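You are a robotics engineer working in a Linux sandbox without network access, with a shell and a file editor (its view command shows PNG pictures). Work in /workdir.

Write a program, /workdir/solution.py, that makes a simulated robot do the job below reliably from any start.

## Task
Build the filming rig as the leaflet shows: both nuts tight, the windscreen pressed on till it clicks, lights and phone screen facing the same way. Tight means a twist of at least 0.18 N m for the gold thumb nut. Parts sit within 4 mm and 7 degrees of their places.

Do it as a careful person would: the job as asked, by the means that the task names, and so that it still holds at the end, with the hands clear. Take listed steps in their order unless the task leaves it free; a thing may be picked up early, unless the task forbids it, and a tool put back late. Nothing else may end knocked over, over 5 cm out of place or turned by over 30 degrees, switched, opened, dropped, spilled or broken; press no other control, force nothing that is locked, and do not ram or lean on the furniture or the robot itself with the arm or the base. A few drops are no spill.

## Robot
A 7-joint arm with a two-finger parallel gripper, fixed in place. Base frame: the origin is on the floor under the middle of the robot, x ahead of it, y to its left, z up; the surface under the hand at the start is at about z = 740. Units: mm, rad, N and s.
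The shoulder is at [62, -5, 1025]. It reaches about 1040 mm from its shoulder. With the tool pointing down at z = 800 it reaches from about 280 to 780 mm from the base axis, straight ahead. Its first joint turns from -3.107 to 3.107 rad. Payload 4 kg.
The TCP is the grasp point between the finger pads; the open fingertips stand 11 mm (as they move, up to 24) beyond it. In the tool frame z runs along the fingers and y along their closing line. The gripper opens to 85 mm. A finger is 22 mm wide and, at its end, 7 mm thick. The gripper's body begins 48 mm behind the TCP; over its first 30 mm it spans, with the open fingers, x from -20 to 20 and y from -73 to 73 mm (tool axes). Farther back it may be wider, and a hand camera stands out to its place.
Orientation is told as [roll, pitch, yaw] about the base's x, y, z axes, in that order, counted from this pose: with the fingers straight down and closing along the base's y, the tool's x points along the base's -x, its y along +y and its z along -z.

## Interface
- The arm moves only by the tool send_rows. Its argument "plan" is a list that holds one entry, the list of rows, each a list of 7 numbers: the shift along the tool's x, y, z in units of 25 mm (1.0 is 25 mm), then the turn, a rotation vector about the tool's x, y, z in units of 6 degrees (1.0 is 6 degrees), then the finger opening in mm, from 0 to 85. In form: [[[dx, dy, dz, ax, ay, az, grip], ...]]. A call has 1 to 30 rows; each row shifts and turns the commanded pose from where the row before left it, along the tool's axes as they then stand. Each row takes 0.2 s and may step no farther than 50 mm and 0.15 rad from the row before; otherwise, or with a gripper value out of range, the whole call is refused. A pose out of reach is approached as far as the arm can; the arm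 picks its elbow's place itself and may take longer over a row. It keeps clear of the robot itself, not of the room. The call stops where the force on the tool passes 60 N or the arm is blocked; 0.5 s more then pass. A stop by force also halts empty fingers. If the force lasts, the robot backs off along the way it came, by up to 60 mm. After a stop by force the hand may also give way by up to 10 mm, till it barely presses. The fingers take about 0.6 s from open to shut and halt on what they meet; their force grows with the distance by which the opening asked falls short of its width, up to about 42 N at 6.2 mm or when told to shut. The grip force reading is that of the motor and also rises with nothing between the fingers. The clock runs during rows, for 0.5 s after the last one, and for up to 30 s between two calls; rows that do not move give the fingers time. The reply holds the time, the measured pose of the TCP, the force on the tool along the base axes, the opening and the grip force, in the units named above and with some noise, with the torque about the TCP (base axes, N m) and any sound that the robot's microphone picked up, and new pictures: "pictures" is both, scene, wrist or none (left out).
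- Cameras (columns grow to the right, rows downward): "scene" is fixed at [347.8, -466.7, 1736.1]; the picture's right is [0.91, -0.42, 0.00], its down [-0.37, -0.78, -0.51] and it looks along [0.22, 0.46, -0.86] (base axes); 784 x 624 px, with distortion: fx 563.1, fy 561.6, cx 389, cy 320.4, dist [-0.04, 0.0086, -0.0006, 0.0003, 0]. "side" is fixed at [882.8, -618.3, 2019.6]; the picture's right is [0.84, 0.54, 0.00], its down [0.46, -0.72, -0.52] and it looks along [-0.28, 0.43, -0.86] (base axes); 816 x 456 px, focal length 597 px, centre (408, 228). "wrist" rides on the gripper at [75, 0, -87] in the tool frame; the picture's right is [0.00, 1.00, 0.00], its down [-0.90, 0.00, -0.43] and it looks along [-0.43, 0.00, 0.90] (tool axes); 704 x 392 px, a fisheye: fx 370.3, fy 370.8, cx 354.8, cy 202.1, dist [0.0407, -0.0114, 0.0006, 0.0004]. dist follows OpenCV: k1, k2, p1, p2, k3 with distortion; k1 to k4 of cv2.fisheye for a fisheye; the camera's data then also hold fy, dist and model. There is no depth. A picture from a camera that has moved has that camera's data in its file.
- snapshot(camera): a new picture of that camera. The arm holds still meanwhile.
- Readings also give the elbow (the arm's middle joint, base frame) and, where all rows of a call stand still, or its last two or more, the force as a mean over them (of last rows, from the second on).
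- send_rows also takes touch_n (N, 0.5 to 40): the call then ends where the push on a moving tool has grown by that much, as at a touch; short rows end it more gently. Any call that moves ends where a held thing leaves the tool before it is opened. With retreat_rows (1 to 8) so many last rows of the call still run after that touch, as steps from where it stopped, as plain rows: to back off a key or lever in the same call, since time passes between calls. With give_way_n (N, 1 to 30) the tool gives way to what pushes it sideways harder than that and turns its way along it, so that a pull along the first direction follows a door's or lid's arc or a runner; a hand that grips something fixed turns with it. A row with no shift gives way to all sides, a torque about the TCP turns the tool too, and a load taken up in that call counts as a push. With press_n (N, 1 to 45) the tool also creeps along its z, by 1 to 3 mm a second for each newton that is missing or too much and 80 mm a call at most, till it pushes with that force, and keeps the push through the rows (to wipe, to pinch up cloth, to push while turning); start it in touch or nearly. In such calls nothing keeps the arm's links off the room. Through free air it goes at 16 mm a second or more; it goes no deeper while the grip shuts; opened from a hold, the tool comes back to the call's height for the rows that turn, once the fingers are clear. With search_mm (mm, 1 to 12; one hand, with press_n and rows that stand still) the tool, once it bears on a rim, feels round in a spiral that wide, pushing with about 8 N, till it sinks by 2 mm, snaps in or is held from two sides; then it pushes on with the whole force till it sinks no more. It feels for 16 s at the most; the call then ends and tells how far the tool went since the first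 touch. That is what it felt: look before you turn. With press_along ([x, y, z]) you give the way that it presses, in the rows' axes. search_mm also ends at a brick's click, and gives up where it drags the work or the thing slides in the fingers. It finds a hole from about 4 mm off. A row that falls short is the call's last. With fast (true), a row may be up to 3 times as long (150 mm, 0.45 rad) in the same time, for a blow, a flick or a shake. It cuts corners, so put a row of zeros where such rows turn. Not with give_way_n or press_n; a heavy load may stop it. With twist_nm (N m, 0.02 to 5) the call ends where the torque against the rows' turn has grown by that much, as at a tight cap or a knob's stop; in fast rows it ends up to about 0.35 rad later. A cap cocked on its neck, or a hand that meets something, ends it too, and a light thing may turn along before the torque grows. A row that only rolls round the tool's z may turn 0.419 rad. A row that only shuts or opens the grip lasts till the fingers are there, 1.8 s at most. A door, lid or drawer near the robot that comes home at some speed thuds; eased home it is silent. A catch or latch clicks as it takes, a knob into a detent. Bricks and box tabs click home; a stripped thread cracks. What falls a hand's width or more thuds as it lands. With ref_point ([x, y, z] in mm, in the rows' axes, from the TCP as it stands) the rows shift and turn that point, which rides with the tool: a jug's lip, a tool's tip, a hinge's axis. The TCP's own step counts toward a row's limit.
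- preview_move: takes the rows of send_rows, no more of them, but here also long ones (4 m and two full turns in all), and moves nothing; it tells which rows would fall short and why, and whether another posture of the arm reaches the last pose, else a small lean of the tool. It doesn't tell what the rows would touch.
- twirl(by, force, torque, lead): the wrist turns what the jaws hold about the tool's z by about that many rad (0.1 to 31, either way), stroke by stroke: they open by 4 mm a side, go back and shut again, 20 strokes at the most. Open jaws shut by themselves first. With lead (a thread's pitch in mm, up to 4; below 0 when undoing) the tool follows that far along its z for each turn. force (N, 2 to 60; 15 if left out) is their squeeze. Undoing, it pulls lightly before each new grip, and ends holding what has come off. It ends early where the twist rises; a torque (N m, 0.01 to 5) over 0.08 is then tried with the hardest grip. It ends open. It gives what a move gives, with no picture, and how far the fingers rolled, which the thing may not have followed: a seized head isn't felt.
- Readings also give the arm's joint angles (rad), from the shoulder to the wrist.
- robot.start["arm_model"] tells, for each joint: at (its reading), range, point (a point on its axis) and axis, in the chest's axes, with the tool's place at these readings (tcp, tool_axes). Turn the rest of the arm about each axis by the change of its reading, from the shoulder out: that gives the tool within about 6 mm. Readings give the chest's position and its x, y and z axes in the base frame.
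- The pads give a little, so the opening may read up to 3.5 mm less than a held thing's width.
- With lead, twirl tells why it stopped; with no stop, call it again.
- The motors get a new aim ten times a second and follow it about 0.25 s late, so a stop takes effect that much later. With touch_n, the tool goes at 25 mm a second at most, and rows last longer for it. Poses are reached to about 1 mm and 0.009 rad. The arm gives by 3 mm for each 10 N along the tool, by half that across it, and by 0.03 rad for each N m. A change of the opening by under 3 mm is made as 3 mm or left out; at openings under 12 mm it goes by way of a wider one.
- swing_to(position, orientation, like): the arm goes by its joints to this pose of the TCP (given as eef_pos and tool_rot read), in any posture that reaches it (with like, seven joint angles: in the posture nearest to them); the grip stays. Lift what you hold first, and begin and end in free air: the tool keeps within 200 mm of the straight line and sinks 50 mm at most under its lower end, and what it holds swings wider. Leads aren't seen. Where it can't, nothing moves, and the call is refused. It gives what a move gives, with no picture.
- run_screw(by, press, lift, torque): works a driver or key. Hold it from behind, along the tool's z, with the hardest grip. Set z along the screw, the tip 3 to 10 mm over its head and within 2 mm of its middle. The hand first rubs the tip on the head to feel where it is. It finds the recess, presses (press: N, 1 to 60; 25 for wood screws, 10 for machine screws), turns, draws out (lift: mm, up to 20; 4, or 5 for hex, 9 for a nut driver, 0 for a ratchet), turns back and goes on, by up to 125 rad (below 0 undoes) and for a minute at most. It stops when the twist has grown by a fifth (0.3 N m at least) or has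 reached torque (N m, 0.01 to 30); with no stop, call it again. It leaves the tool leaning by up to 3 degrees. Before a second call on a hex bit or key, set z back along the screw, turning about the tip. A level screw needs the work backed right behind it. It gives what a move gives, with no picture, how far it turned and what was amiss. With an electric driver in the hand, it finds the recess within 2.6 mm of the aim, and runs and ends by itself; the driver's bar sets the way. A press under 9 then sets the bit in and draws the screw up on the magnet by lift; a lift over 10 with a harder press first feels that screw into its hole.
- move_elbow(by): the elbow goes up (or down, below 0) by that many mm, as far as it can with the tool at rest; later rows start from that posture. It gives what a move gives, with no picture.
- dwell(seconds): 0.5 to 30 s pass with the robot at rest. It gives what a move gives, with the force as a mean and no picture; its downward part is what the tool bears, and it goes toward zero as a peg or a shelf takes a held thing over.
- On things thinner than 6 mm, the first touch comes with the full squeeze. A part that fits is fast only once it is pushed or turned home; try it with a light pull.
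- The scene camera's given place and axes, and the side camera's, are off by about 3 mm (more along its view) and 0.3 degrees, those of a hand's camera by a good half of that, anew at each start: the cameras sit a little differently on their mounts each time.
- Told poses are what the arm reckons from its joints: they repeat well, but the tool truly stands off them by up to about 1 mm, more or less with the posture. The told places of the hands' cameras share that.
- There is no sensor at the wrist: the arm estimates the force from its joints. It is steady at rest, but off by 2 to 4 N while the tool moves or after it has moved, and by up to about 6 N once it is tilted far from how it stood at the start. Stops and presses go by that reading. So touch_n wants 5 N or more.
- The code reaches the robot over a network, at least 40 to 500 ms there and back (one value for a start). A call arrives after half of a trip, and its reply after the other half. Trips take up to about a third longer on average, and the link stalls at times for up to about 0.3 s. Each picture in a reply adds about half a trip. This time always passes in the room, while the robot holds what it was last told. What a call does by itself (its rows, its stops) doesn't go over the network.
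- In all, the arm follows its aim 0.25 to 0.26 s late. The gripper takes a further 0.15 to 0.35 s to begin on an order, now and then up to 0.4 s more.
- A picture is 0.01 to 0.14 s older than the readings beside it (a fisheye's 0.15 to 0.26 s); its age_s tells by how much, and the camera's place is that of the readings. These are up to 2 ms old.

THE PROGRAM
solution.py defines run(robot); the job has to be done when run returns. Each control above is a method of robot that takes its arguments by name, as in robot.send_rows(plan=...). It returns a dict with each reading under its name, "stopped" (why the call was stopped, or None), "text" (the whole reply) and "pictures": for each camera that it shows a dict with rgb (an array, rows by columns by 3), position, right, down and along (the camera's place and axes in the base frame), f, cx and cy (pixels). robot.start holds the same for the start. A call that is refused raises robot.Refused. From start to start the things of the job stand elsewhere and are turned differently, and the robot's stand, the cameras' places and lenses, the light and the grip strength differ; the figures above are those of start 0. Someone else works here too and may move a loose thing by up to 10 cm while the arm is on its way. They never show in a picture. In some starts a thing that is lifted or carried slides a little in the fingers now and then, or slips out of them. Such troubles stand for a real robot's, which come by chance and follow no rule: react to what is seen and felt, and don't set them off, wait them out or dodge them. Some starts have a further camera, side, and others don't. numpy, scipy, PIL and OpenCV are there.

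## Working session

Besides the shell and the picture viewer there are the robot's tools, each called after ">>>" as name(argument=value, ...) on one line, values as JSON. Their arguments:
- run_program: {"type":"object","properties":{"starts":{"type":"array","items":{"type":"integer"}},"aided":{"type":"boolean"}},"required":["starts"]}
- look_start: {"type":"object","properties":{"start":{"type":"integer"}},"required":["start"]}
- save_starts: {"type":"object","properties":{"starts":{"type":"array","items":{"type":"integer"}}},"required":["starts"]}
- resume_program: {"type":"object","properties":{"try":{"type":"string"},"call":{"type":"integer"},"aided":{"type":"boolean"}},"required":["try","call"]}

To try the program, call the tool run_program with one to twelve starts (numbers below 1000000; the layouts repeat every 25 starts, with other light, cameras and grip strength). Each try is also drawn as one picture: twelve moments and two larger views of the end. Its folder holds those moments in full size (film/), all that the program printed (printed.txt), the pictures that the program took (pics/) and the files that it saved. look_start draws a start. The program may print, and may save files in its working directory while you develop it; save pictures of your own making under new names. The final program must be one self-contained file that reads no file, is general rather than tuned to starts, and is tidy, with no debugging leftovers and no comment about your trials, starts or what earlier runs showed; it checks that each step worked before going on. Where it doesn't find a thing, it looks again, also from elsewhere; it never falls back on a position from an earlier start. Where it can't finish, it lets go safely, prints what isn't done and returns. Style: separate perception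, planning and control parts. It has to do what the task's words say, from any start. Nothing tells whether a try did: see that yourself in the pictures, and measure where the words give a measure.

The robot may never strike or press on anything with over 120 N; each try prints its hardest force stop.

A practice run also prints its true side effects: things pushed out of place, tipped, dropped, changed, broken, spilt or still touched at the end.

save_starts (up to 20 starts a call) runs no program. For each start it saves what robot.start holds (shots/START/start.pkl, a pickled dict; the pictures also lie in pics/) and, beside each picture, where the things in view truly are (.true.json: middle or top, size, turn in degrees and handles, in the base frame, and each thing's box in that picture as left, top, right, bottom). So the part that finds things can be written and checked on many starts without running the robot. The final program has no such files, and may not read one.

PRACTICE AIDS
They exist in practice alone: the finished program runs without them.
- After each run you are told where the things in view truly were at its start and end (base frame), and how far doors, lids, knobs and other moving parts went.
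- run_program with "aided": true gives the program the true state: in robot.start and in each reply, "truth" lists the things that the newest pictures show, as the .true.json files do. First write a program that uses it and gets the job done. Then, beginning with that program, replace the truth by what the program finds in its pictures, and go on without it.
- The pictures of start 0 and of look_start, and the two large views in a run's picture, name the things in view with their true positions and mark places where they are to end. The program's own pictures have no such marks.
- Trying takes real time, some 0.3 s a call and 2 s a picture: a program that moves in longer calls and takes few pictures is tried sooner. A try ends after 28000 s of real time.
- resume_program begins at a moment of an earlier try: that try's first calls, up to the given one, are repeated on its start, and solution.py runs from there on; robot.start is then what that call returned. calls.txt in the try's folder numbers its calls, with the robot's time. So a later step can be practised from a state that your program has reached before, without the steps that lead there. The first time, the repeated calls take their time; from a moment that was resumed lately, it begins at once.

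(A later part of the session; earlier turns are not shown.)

```bash
cd /workdir; dev/build.sh final; cp solution.py tmp/final_v36.py; cat src/00_head.py src/10_geometry.py src/20_parts.py
```

```text
3161 solution.py
"""Builds the filming rig of the leaflet."""
import contextlib
import copy
import functools
import itertools
import math
from dataclasses import dataclass, field, replace

import cv2
import numpy as np
from scipy.linalg import block_diag
from scipy.spatial.transform import Rotation

# =====================================================================================
# Geometry: poses (4 x 4 matrices, mm) and solid shapes
# =====================================================================================

X, Y, Z = np.eye(3)
DEG = math.pi / 180


def norm(v):
    return np.sqrt((np.asarray(v, float) ** 2).sum(-1))


def unit(v):
    v = np.asarray(v, float)
    return v / np.maximum(norm(v), 1e-12)[..., None]


def turn(rotvec):
    return cv2.Rodrigues(np.asarray(rotvec, float))[0]


def rotvec_of(rot):
    return Rotation.from_matrix(rot).as_rotvec()


def pose(pos=(0, 0, 0), rot=None):
    out = np.eye(4)
    out[:3, 3] = pos
    if rot is not None:
        out[:3, :3] = rot
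    return out


def inv(frame):
    return pose(-frame[:3, :3].T @ frame[:3, 3], frame[:3, :3].T)


def apply(frame, points):
    return np.asarray(points, float) @ frame[:3, :3].T + frame[:3, 3]


def shifted(frame, by):
    return pose(frame[:3, 3] + by, frame[:3, :3])


def turned_about(frame, rotvec, pivot):
    rot = turn(rotvec)
    return pose(pivot - rot @ pivot, rot) @ frame


def swing_between(a, b):
    """The shortest rotation vector that takes direction a to direction b."""
    axis = np.cross(a, b)
    if norm(axis) < 1e-9:
        axis = 1e-12 * np.cross(a, X if abs(a[0]) < 0.9 else Y)
    return axis / norm(axis) * math.atan2(norm(axis), np.dot(a, b))


def angle_between(a, b):
    return math.acos(np.clip((np.trace(a[:3, :3].T @ b[:3, :3]) - 1) / 2, -1, 1))


def tilt_of(frame, axis=Z):
    return math.acos(np.clip(frame[:3, 2] @ axis, -1, 1))


def heading(angle):
    return np.array([math.cos(angle), math.sin(angle), 0.0])


def bearing_of(direction):
    return math.atan2(direction[1], direction[0])


def spread(lo, hi, step):
    """The middles of equal cells, about `step` long, that fill lo..hi."""
    count = max(1, int((hi - lo) / step + 0.687))
    return lo + (np.arange(count) + 0.5) * (hi - lo) / count


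def outline(half_x, half_y, corner, step):
    """Points on a rounded rectangle in the xy plane, with their outward normals."""
    points, normals = [], []
    for quarter in range(4):
        out, along = heading(quarter * math.pi / 2), heading((quarter + 1) * math.pi / 2)
        far, wide = (half_x, half_y) if quarter % 2 == 0 else (half_y, half_x)
        if wide - corner > 0.4:
            for s in spread(corner - wide, wide - corner, step):
                points.append(out * far + along * s)
                normals.append(out)
        if corner > 0.9:
            hub = out * (far - corner) + along * (wide - corner)
            for a in spread(0, math.pi / 2, min(step / corner, 0.6)):
                normals.append(out * math.cos(a) + along * math.sin(a))
                points.append(hub + corner * normals[-1])
    return np.array(points), np.array(normals)


HALF_TURN = np.diag([-1.0, -1.0, 1.0, 1.0])
AXIS_FRAMES = {'z': np.eye(3), 'y': np.array([X, -Z, Y]).T, 'x': np.array([Y, Z, X]).T}
SLABS = np.array([X, Y, Z, unit(X + Y), unit(X - Y)])


class Solids:
    """A set of prisms with rounded rectangular sections."""

    def __init__(self, centre=(), rot=(), half=(), corner=()):
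        self.centre = np.asarray(centre, float).reshape(-1, 3)
        self.rot = np.asarray(rot, float).reshape(-1, 3, 3)
        self.half = np.asarray(half, float).reshape(-1, 3)
        self.corner = np.asarray(corner, float).reshape(-1)

    def __len__(self):
        return len(self.corner)

    def __getitem__(self, which):
        return Solids(self.centre[which], self.rot[which], self.half[which], self.corner[which])

    @staticmethod
    def union(sets):
        sets = [Solids(), *sets]
        return Solids(*(np.concatenate([getattr(s, k) for s in sets]) for k in ('centre', 'rot', 'half', 'corner')))

    def moved(self, frame):
        return Solids(apply(frame, self.centre), frame[:3, :3] @ self.rot, self.half, self.corner)

    def local(self, points):
        flat = points @ self.rot.transpose(1, 0, 2).reshape(3, -1)
        return flat.reshape(len(points), len(self), 3) - np.einsum('mi,mij->mj', self.centre, self.rot)

    def distances(self, points):
        """Signed distance of each point (rows) from each prism (columns)."""
        q = np.abs(self.local(points)) - self.half
        a, b = q[..., 0] + self.corner, q[..., 1] + self.corner
        flat = np.hypot(np.maximum(a, 0), np.maximum(b, 0)) + np.minimum(np.maximum(a, b), 0) - self.corner
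        return np.hypot(np.maximum(flat, 0), np.maximum(q[..., 2], 0)) + np.minimum(np.maximum(flat, q[..., 2]), 0)

    def near(self, point, radius):
        return self[self.distances(np.asarray(point, float)[None])[0] < radius]

    def crossed(self, eye, points):
        """Whether the line from the eye to each point (rows) passes through each prism (columns)."""
        diagonal = (self.half[:, 0] + self.half[:, 1] - 2 * self.corner) / math.sqrt(2) + self.corner
        limit = np.column_stack([self.half, diagonal, diagonal]).astype(np.float32)
        start = (self.local(eye[None]) @ SLABS.T).astype(np.float32)
        way = (self.local(points) @ SLABS.T).astype(np.float32) - start
        way[np.abs(way) < 1e-6] = 1e-6
        middle, reach = -start / way, limit / np.abs(way)
        return np.maximum((middle - reach).max(2), 0) < np.minimum((middle + reach).min(2), 1)


class Shape:
    """A rigid thing: prisms for collisions and shadowing, and the lines that a camera sees on it."""

    def __init__(self, step, colour='any'):
        self.step, self.colour = step, colour
        self.solids = Solids()
        self.colours = []
        self.lines = np.zeros((0, 12))     # point, two face normals, bevel, weight, prism
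        self.barrels = np.zeros((0, 9))    # point on the axis, axis, radius, weight, prism

    def prism(self, centre, size, axis='z', corner=0.0, bevel=0.0, colour=None, weight=1.0, rot=None):
        """Adds a prism; `size` is along the shape's axes, or those of `rot`; `bevel` may differ for its two ends."""
        half = np.abs(AXIS_FRAMES[axis].T @ np.asarray(size, float)) / 2
        frame = pose(centre, AXIS_FRAMES[axis] if rot is None else rot @ AXIS_FRAMES[axis])
        index = len(self.solids)
        self.solids = Solids.union([self.solids, Solids(centre, frame[:3, :3], half, corner)])
        self.colours.append(colour or self.colour)
        if not weight:
            return self
        points, normals = outline(half[0], half[1], corner, self.step)
        bevels = np.broadcast_to(bevel, 2)
        for side, end_bevel in zip((-1, 1), bevels):
            self._lines(frame, points + side * half[2] * Z, normals, side * Z, end_bevel, weight, index)
        along = spread(bevels[0] - half[2], half[2] - bevels[1], self.step)[:, None] * Z
        if corner >= half[:2].max() - 1e-6:
            self._barrels(frame, along, corner, weight, index)
        else:
            for sx, sy in itertools.product((1, -1), repeat=2):
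                self._lines(frame, along + half * (sx, sy, 0), sx * X, sy * Y, max(corner, *bevels), weight, index)
        return self

    def box(self, xs, ys, zs, **style):
        """A prism between the given limits; a single number stands for a width about zero."""
        spans = np.array([(-s / 2, s / 2) if np.isscalar(s) else s for s in (xs, ys, zs)], float)
        return self.prism(spans.mean(1), np.abs(spans[:, 1] - spans[:, 0]), **style)

    def rod(self, diameter, zs, x=0.0, y=0.0, **style):
        size = (diameter, diameter, zs[1] - zs[0])
        return self.prism((x, y, (zs[0] + zs[1]) / 2), size, corner=diameter / 2, **style)

    def mouth(self, centre, width, corner=0.0, facing=Z, depth=None, bevel=0.0, weight=1.0):
        """The rim of a hole in a face."""
        points, normals = outline(width / 2, (depth or width) / 2, corner, min(self.step, width / 4))
        self._lines(pose(centre, turn(swing_between(Z, facing))), points, -normals, Z, bevel, weight, -1)
        return self

    def hoop(self, centre, outer, inner, thickness, bevel, colour):
        """A ring about the y axis."""
        frame, middle = pose(centre, AXIS_FRAMES['y']), (outer + inner) / 4
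        for a in spread(0, 2 * math.pi, math.pi / 8):
            rot = turn(a * Y)
            size = ((outer - inner) / 2 - 3, thickness - 1, 0.42 * middle)
            self.prism(centre + rot @ X * (middle - 0.3), size, corner=2, colour=colour, weight=0, rot=rot)
        for (radius, out), side in itertools.product(((outer / 2, 1), (inner / 2, -1)), (1, -1)):
            points, normals = outline(radius, radius, radius, self.step)
            self._lines(frame, points + side * thickness / 2 * Z, out * normals, side * Z, bevel, 1, -1)
        self._barrels(frame, spread(bevel - thickness / 2, thickness / 2 - bevel, self.step)[:, None] * Z, outer / 2, 1, -1)
        return self

    def join(self, other, frame):
        """Adds another shape, standing at this frame."""
        def renumbered(prisms):
            return np.where(prisms < 0, -1, prisms + len(self.solids))

        lines, barrels, rot = other.lines, other.barrels, frame[:3, :3].T
        lines = [apply(frame, lines[:, :3]), lines[:, 3:6] @ rot, lines[:, 6:9] @ rot, lines[:, 9:11], renumbered(lines[:, 11:])]
        barrels = [apply(frame, barrels[:, :3]), barrels[:, 3:6] @ rot, barrels[:, 6:8], renumbered(barrels[:, 8:])]
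        self.lines, self.barrels = np.vstack([self.lines, np.hstack(lines)]), np.vstack([self.barrels, np.hstack(barrels)])
        self.solids = Solids.union([self.solids, other.solids.moved(frame)])
        self.colours += other.colours

    def _lines(self, frame, points, first, second, bevel, weight, index):
        normals = [np.broadcast_to(n @ frame[:3, :3].T, points.shape) for n in (first, second)]
        rest = np.tile((bevel, weight, index), (len(points), 1))
        self.lines = np.vstack([self.lines, np.hstack([apply(frame, points), *normals, rest])])

    def _barrels(self, frame, points, radius, weight, index):
        rest = np.tile((*frame[:3, 2], radius, weight, index), (len(points), 1))
        self.barrels = np.vstack([self.barrels, np.hstack([apply(frame, points), rest])])

    def all_contours(self, eye):
        """Each line sample as seen from the eye: point, direction, outward normal, weight (0: averted), prism."""
        point, first, second = self.lines[:, 0:3], self.lines[:, 3:6], self.lines[:, 6:9]
        bevel, weight, prism = self.lines[:, 9:].T
        hub = point - bevel[:, None] * (first + second)
        sight = unit(eye - point)
        a, b = (sight * first).sum(1), (sight * second).sum(1)
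        crease = (a > 0) & (b > 0)
        out = unit(np.where(crease[:, None], first + second, first * np.abs(b)[:, None] + second * np.abs(a)[:, None]))
        weight = weight * ((a > 0) | (b > 0)) * np.where(crease, np.clip(1 - bevel / 2.5, 0, 1), 1)
        axis, radius = self.barrels[:, 3:6], self.barrels[:, 6:7]
        sight = eye - self.barrels[:, :3]
        sight = sight - (sight * axis).sum(1)[:, None] * axis
        lean = np.minimum(radius / np.maximum(norm(sight), 1e-6)[:, None], 1)
        across = np.cross(axis, unit(sight)) * np.sqrt(1 - lean ** 2)
        flanks = [unit(sight) * lean + side * across for side in (1, -1)]
        flank_weight = self.barrels[:, 7] * (lean[:, 0] < 0.6)
        return (np.vstack([hub + bevel[:, None] * out] + [self.barrels[:, :3] + radius * f for f in flanks]),
                np.vstack([np.cross(first, second), axis, axis]), np.vstack([out] + flanks),
                np.concatenate([weight, flank_weight, flank_weight]),
                np.concatenate([prism, self.barrels[:, 8], self.barrels[:, 8]]).astype(int))

    def contours(self, eye):
        """The line samples that the eye sees: points, directions, outward normals, weights and their numbers."""
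        point, along, out, weight, prism = self.all_contours(eye)
        keep = np.flatnonzero(weight > 0)
        hit = self.solids.crossed(eye, point[keep] + 0.35 * out[keep])
        keep = keep[~(hit & (np.arange(len(self.solids)) != prism[keep, None])).any(1)]
        return point[keep], along[keep], out[keep], weight[keep], keep

    def skin(self, step):
        """Points all over the outer surface, with normals and the prism that each lies on."""
        found = []
        for i, (centre, rot, half, corner) in enumerate(
                zip(self.solids.centre, self.solids.rot, self.solids.half, self.solids.corner)):
            rim, normals = outline(half[0], half[1], corner, step)
            levels = np.linspace(-half[2], half[2], 2 + int(2 * half[2] / step))
            lid = np.array([(x, y, 0) for x in spread(-half[0], half[0], step) for y in spread(-half[1], half[1], step)])
            lid = lid[norm(np.maximum(np.abs(lid[:, :2]) - half[:2] + corner, 0)) <= corner]
            patches = [(rim + z * Z, normals) for z in levels]
            patches += [(lid + s * half[2] * Z, np.tile(s * Z, (len(lid), 1))) for s in (1, -1)]
            found += [np.column_stack([p @ rot.T + centre, n @ rot.T, np.full(len(p), i)]) for p, n in patches]
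        found = np.vstack(found)
        found = found[self.solids.distances(found[:, :3] + 0.3 * found[:, 3:6]).min(1) > 0]
        return found[:, :3], found[:, 3:6], found[:, 6].astype(int)


# =====================================================================================
# What is known beforehand: the hand, the parts and the leaflet's plan
# =====================================================================================

TABLE_Z = 740.0
SHOULDER = np.array([60.0, 0.0, 1025.0])
CAMERA_MOUNT = pose((75, 0, -87), turn(-0.4446 * Y) @ turn(math.pi / 2 * Z))
WIDEST = 85.0
PIXEL_MIDDLE = 0.5


def tip_reach(opening):
    """How far the fingertips stand beyond the TCP."""
    return math.sqrt(54.02 ** 2 - (opening / 2 - 6.82) ** 2) - 29.46


def finger_shape(opening):
    shape, tip, inner = Shape(3), tip_reach(opening), opening / 2
    for side in (1, -1):
        shape.box(22, (side * inner, side * (inner + 1.4)), (tip - 37.3, tip), weight=0.3)
        shape.box(22, (side * (inner + 1.4), side * (inner + 7)), (tip - 37.3, tip))
        shape.box(16, (side * (inner + 7.1), side * (inner + 14)), (tip - 45, tip - 7), weight=0)
        shape.box(40, (side * (inner + 2), side * (inner + 19)), (tip - 58, tip - 38), weight=0)
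        shape.box(28, (side * (inner + 17), side * (inner + 33)), (tip - 58, tip - 41), axis='x', corner=6, weight=0)
        for width, near, far in ((28, (inner + 25.5, tip - 50), (59, -65 - 0.26 * opening)),
                                 (40, (inner + 8, tip - 45), (13, -75))):
            near, far = (np.array([0, side * y, z]) for y, z in (near, far))
            shape.prism((near + far) / 2, (width, 15, norm(far - near) + 8), weight=0,
                        rot=turn(swing_between(Z, unit(near - far))))
    return shape.box(40, 136, (-95, -58), weight=0)


def finger_back_shape(opening, side):
    """A finger as it looks from outside, along the closing line: a grey pad screwed to a dark bracket."""
    shape, tip, back = Shape(2, 'dark'), tip_reach(opening), opening / 2 + 7
    shape.box(22, (side * (back - 2), side * back), (tip - 37.3, tip), axis='y', corner=4, colour='grey')
    shape.box(14, (side * back, side * (back + 3)), (tip - 45, tip - 5.7))
    shape.box(25, (side * back, side * (back + 15)), (tip - 50, tip - 38), weight=0.4)
    for screw in (14, 30):
        shape.mouth((0, side * (back + 5), tip - screw), 6, 3, side * Y)
    return shape


def wrist_shape():
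    """The hand behind the fingers, with its camera."""
    shape = Shape(20).box(42, 88, (-95, -48), weight=0).rod(80, (-170, -95), weight=0).rod(100, (-350, -170), weight=0)
    shape.box((66, 100), 34, (-116, -81), weight=0).box((30, 70), 34, (-122, -92), weight=0)
    return shape.box((30, 82), 92, (-162, -132), weight=0).box((-58, -30), 36, (-122, -78), weight=0)


@dataclass
class Hold:
    """A way to take a part: the fingers close along `axis` (None: any way across z) on the spot."""
    axis: np.ndarray
    width: float
    spot: tuple
    depths: tuple          # how far the fingertips may go beyond the spot, best first
    cost: float = 0.0
    cornered: bool = False  # if the part lies flat, slanting fingers must pinch the spot with their lower corners


@dataclass(eq=False)
class Kind:
    """A sort of thing. Its frame has z up and the front toward -y when it sits in the rig."""
    name: str
    shape: Shape
    turns: int = 1                                   # it looks the same so many times in a turn about z; 0: round
    downs: tuple = (-Z,)                             # its directions that may point down when it lies on the table
    holds: tuple = ()
    faces: dict = field(default_factory=dict)        # colours of the front (-1) and back (1), if they differ
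    perches: tuple = ()                              # further such directions, too shaky to be chosen on purpose

    def __post_init__(self):
        corners = self.shape.skin(25)[0]
        self.middle, self.size = (corners.max(0) + corners.min(0)) / 2, np.ptp(corners, axis=0)
        self.radius = norm(corners - self.middle).max()
        self.skin, self.normals, prisms = self.shape.skin(max(4.0, self.radius / 14))
        self.paint = np.array([self.shape.colours[i] for i in prisms], dtype='U12')
        for side, colour in self.faces.items():
            self.paint[self.normals[:, 1] * side > 0.95] = colour

    @property
    def stands(self):
        """Whether the first of its ways to rest on the table is about upright."""
        return bool(unit(self.downs[0])[2] < -0.8)

    @property
    def large(self):
        return bool(self.size[0] > 150)

    def alike(self, frame):
        """All poses that cannot be told from this one."""
        count = self.turns or 12
        return [frame @ pose(rot=turn(2 * math.pi * i / count * Z)) for i in range(count)]

    def nearest_alike(self, frame, other):
        return min(self.alike(frame), key=lambda alike: angle_between(alike, other))

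    def resting(self, down, place=(0, 0), yaw=0.0):
        """Its pose when it lies on the table with its middle over the place."""
        rot = turn(yaw * Z) @ turn(swing_between(unit(down), -Z))
        x, y, _ = rot @ self.middle
        return pose((place[0] - x, place[1] - y, TABLE_Z - (self.skin @ rot[2]).min()), rot)


@dataclass(eq=False)
class Thing:
    kind: Kind
    frame: np.ndarray
    seat: object = None    # set once it is part of the rig
    failed: tuple = ()     # tool poses, in its frame, of grasps that did not work
    checked: bool = False  # whether its fit in the rig has been tried

    @property
    def middle(self):
        return apply(self.frame, self.kind.middle)

    @property
    def solids(self):
        return self.kind.shape.solids.moved(self.frame)


def pegged(colour, neck_top):
    shape = Shape(3, colour).box(12, 12, (-15, 1), bevel=1).box(20, 20, (0, 3.7), bevel=0.5)
    return shape.rod(12, (3.7, neck_top))


def base_shape():
    shape = Shape(5, 'grey').box(200, 110, (2, PLATE_TOP), corner=20, bevel=1).box(160, 70, (0, 2), weight=0)
    for side in (1, -1):
        shape.rod(20, (PLATE_TOP, POST_TOP), x=side * POST_X, bevel=0.5, colour='copper', weight=2)
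        shape.rod(8, (POST_TOP, STUD_TOP - 3), x=side * POST_X).rod(6, (STUD_TOP - 3, STUD_TOP), x=side * POST_X)
        shape.box((side * 45.6, side * 48.6), 53.4, (PLATE_TOP, BAY_TOP))
        for flank in (1, -1):
            shape.box((side * 16, side * 48.6), (flank * 23.7, flank * 26.7), (PLATE_TOP, BAY_TOP))
    return shape


def bar_shape():
    shape = Shape(6, 'pink').box(390, 30, (0, BAR_TOP), corner=8.4, bevel=0.5)
    for x in (0, 118, -118, 178, -178):
        shape.mouth((x, 0, BAR_TOP), 12.1)
    for x in (POST_X, -POST_X):
        shape.mouth((x, 0, BAR_TOP), 8.4, 4.2)
    return shape


def cradle_shape():
    shape = pegged('blue', 18).box(77, 18, (18, 22), bevel=0.3)
    for side in (1, -1):
        shape.box((side * 34.5, side * 38.5), 18, (18, 52), bevel=0.3)
        for flank in (1, -1):
            shape.box((side * 22.5, side * 38.5), (flank * 4.9, flank * 9), (18, 48), weight=0.5)
            shape.box((side * 22.5, side * 38.5), (flank * 7.4, flank * 9), (48, 52), weight=0.7)
    return shape


def fill_light_shape():
    shape = pegged('grey', 16).box(62, (-4.3, 8.8), (16, 66), bevel=1).box(62, (-11.6, -4.3), (16, 20), bevel=0.3)
    for side in (1, -1):
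        shape.box((side * 22.5, side * 31), (-11.6, -8.8), (16, 60))
        shape.box((side * 27.5, side * 31), (-11.6, -4.3), (16, 60), weight=0.5)
    return shape.mouth((0, -4.4, 42), 51, 0, -Y, depth=39)


def mount_shape():
    shape = pegged('red', 11.6).rod(32, (11.6, 46), bevel=0.3).mouth((0, 0, 46), 26.5, 13.25)
    shape.box(10, (-32.5, -14), (12, 19.5), bevel=0.3).box(15, (-47.5, -32.5), (12, 27.7), bevel=0.3)
    return shape.mouth((0, -40, 27.7), 6.4)


def microphone_shape():
    shape = Shape(3).rod(21.6, (0, 74), bevel=(1.5, 0)).rod(21.8, (74, 78), colour='gold')
    shape.rod(21.6, (78, 102), bevel=(0, 3.5)).rod(16, (101, 102.4), weight=0, colour='grey')
    return shape.mouth((0, 0, 102.4), 16, 8, weight=0.5)


def pop_shield_shape():
    shape = Shape(3, 'dark').box(6, 6, (-14, 1), bevel=0.5).box(12, 12, (0, 2.5), bevel=0.3).rod(5.3, (2.5, 50))
    shape.prism((0, 0, 76), (54, 6, 54), 'y', 27, 1)
    for side in (1, -1):
        shape.mouth((0, 3 * side, 76), 45.8, 22.9, side * Y, weight=0.4)
    return shape


def peg_block_shape():
    shape = Shape(6, 'wood').box(310, 60, (0, 22), corner=5, bevel=0.5)
    for x in (-50, 8, 70):
        shape.mouth((x, 0, 22), 12.4)
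    return shape


def leaflet_shape():
    lean = turn(-35 * DEG * X)
    shape = Shape(12).box(420, (-96, -95), (0, 1)).box(416, (-90, 96), (0, 1), weight=0)
    for side in (1, -1):
        shape.prism((side * 209.5, -37.5, 82), (1, 1, 200), rot=lean)
    shape.prism((0, 0, 133.5), (416, 1, 320), rot=lean, weight=0)
    shape.prism((0, 12, 125), (416, 30, 280), rot=lean, weight=0)
    return shape.prism((0, -75.5, 27.6), (414, 3, 58), rot=lean, colour='paper', weight=0)


PLATE_TOP, BAY_TOP, POST_X, POST_TOP, STUD_TOP, BAR_TOP = 14.0, 22.0, 70.0, 66.0, 91.0, 16.0

TABLE = Kind('table', Shape(25, 'grey').box(1200, 800, (0, 0.2)), 2)
LEAFLET = Kind('leaflet', leaflet_shape())
PEG_BLOCK = Kind('peg block', peg_block_shape())
SLOTTED_BLOCK = Kind('slotted block', Shape(5, 'wood').box(162, 52, (0, 24), bevel=0.5), 2)
BASE = Kind('base', base_shape(), 2)
BATTERY = Kind('battery', Shape(4, 'white').box(90, 46, (0, 24), corner=4.5, bevel=4), 2, (-Z, Y),
               (Hold(Y, 46, (0, 0, 13), (7, 3, 0)), Hold(Z, 24, (0, 0, 12), (10, 4), 3)))
BAR = Kind('bar', bar_shape(), 2, (-Z,), (Hold(Y, 30, (0, 0, 8), (6, 4, 2, 0)),))
NUT = Kind('thumb nut', Shape(2.5, 'gold').rod(28, (0, 15), bevel=1.5), 0, (-Z, Z, X),
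           (Hold(None, 28, (0, 0, 8), (5.5, 3.5)), Hold(None, 28, (0, 0, 12), (3.5,), 2), Hold(None, 28, (0, 0, 3), (3.5,), 2)))
RING_LIGHT = Kind('ring light', pegged('dark', 17).hoop(81 * Z, 130, 86, 18.4, 4.3, 'grey'), 1, (Y, -Y),
                  (Hold(Y, 18.4, (0, 0, 135), (14,)), Hold(X, 22, (54, 0, 81), (8, 3, -1), 3),
                   Hold(X, 22, (-54, 0, 81), (8, 3, -1), 3)),
                  {-1: 'white', 1: 'dark'}, perches=((0.78, 0, -0.63), (-0.78, 0, -0.63), -Z))
CRADLE = Kind('phone cradle', cradle_shape(), 2, (-Z, Y + 0.02 * Z, Z, X, X - Z),
              (Hold(X, 77, (0, 0, 37), (12, 6, 2, -1)), Hold(Y, 18, (30, 0, 38), (10, 4), 2),
               Hold(Y, 18, (-30, 0, 38), (10, 4), 2)))
FILL_LIGHT = Kind('fill light', fill_light_shape(), 1, (-Z, -Y, Y + 0.02 * Z, X, -X, Z),
                  (Hold(X, 62, (0, 0, 54), (5, 2, -1)), Hold(X, 62, (0, 0, 42), (8, 2, -1)),
                   Hold(Y, 13.1, (0, 2.25, 50), (10, 4), 1), Hold(Y, 20.4, (26, -1.4, 48), (12,), 1.5),
                   Hold(Y, 20.4, (-26, -1.4, 48), (12,), 1.5)), {-1: 'any'})
MOUNT = Kind('microphone mount', mount_shape(), 1, ((0, -0.53, -0.85), (1, -0.2, 0), (-1, -0.2, 0), Z, -Z),
             (Hold(X, 32, (0, 0, 32), (12, 7, 2)), Hold(Y, 32, (0, 0, 38), (8, 4, 0), 2)))
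FILTER = Kind('light filter', Shape(3, 'yellow').box(54, 3, (0, 45), axis='y', corner=1)
              .box(23.5, 3, (38, 68), axis='y', corner=5), 2, (Y,),
              (Hold(Y, 3, (0, 0, 59), (8, 5, 2)), Hold(X, 23.5, (0, 0, 58), (6, 0, -2), 4, cornered=True)),
              perches=(-Z,))
MICROPHONE = Kind('microphone', microphone_shape(), 0, (-Z, X),
                  (Hold(None, 21.6, (0, 0, 85), (12, 6, 1)), Hold(None, 21.6, (0, 0, 62), (6, 1), 2)), perches=(Z,))
PHONE = Kind('phone', Shape(4, 'purple').box(68, 9, (0, 136), axis='y', corner=9, bevel=2)
             .mouth((0, -4.5, 68), 62.4, 6, -Y, depth=127), 1, (Y, -Y),
             (Hold(X, 68, (0, 0, 116), (14,)), Hold(Y, 9, (0, 0, 118), (14,), 0.5),
              Hold(X, 68, (0, 0, 80), (2, -1), 3), Hold(X, 68, (0, 0, 72), (2, 0), 3.5, cornered=True)),
             {-1: 'not purple'}, perches=(X, -X, -Z))
POP_SHIELD = Kind('pop shield', pop_shield_shape(), 2, (Y + 0.03 * Z,),
                  (Hold(Y, 6, (0, 0, 88), (12, 6)), Hold(X, 54, (0, 0, 76), (8, 2, 0, -2), 3, cornered=True)),
                  {-1: 'dusk', 1: 'dusk'}, perches=((0.96, 0, -0.28), -Z))
WINDSCREEN = Kind('windscreen', Shape(3, 'orange').rod(40, (0, 40), bevel=(0.5, 9.5)).mouth((0, 0, 0), 22, 11, -Z),
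                  0, (-Z, Z, X), (Hold(None, 40, (0, 0, 24), (12, 8, 3)),), perches=(X + 0.22 * Z,))

# Parts with the same outline either way up: the axis that they turn over about, and the small marks that tell which way.
MARKS = {NUT: (X, Shape(1.5).rod(1, (0, 1), weight=0).mouth((0, 0, 0), 9, 4.5, -Z)),
         PHONE: (Y, Shape(1.5).rod(1, (68, 69), weight=0).mouth((0, -4.5, 20), 14, 7, -Y).mouth((0, 4.5, 121), 12, 6, Y))}

# Where the blocks keep parts: the part, the block, and the place in the block's frame.
STORES = [(kind, PEG_BLOCK, (x, 0, 22)) for kind in (RING_LIGHT, POP_SHIELD) for x in (135, -135)]
STORES += [(kind, SLOTTED_BLOCK, (side * x, 0, 6))
           for kind, x in ((PHONE, 61), (FILTER, -9), (MICROPHONE, -55)) for side in (1, -1)]


@dataclass(eq=False)
class Seat:
    """Where the leaflet puts a part, in its host's frame. Within one panel of the leaflet the order is free."""
    panel: int      # 0 for a berth, in which a part only waits to be taken anew
    kind: Kind
    host: Kind
    place: tuple
    entry: float    # how deep the part enters
    inside: float   # it is surely in its seat once it stands less than this above its place
    push: float     # N that it may be pushed home with, without tipping the rig


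MIC_FOOT, WINDSCREEN_FOOT = 16.0, 78.0
SEATS = [
    Seat(2, BATTERY, BASE, (0, 0, PLATE_TOP), 8, 6.2, 35),
    Seat(3, BAR, BASE, (0, 0, POST_TOP), 25, 15, 20),
    Seat(4, NUT, BAR, (POST_X, 0, BAR_TOP), 9, 10, 0),
    Seat(4, NUT, BAR, (-POST_X, 0, BAR_TOP), 9, 10, 0),
    Seat(5, MOUNT, BAR, (118, 0, BAR_TOP), 15, 9, 13),
    Seat(5, FILL_LIGHT, BAR, (178, 0, BAR_TOP), 15, 9, 20),
    Seat(5, CRADLE, BAR, (0, 0, BAR_TOP), 15, 9, 30),
    Seat(5, RING_LIGHT, BAR, (-178, 0, BAR_TOP), 15, 6, 20),
    Seat(6, MICROPHONE, MOUNT, (0, 0, MIC_FOOT), 30, 18, 30),
    Seat(6, PHONE, CRADLE, (0, 0, 22), 30, 18, 25),
    Seat(6, FILTER, FILL_LIGHT, (0, -6.4, 20), 46, 36.5, 22),
    Seat(7, POP_SHIELD, MOUNT, (0, -40, 27.7), 14, 4.5, 20),
    Seat(7, WINDSCREEN, MICROPHONE, (0, 0, WINDSCREEN_FOOT), 24, 14, 42),
]
```

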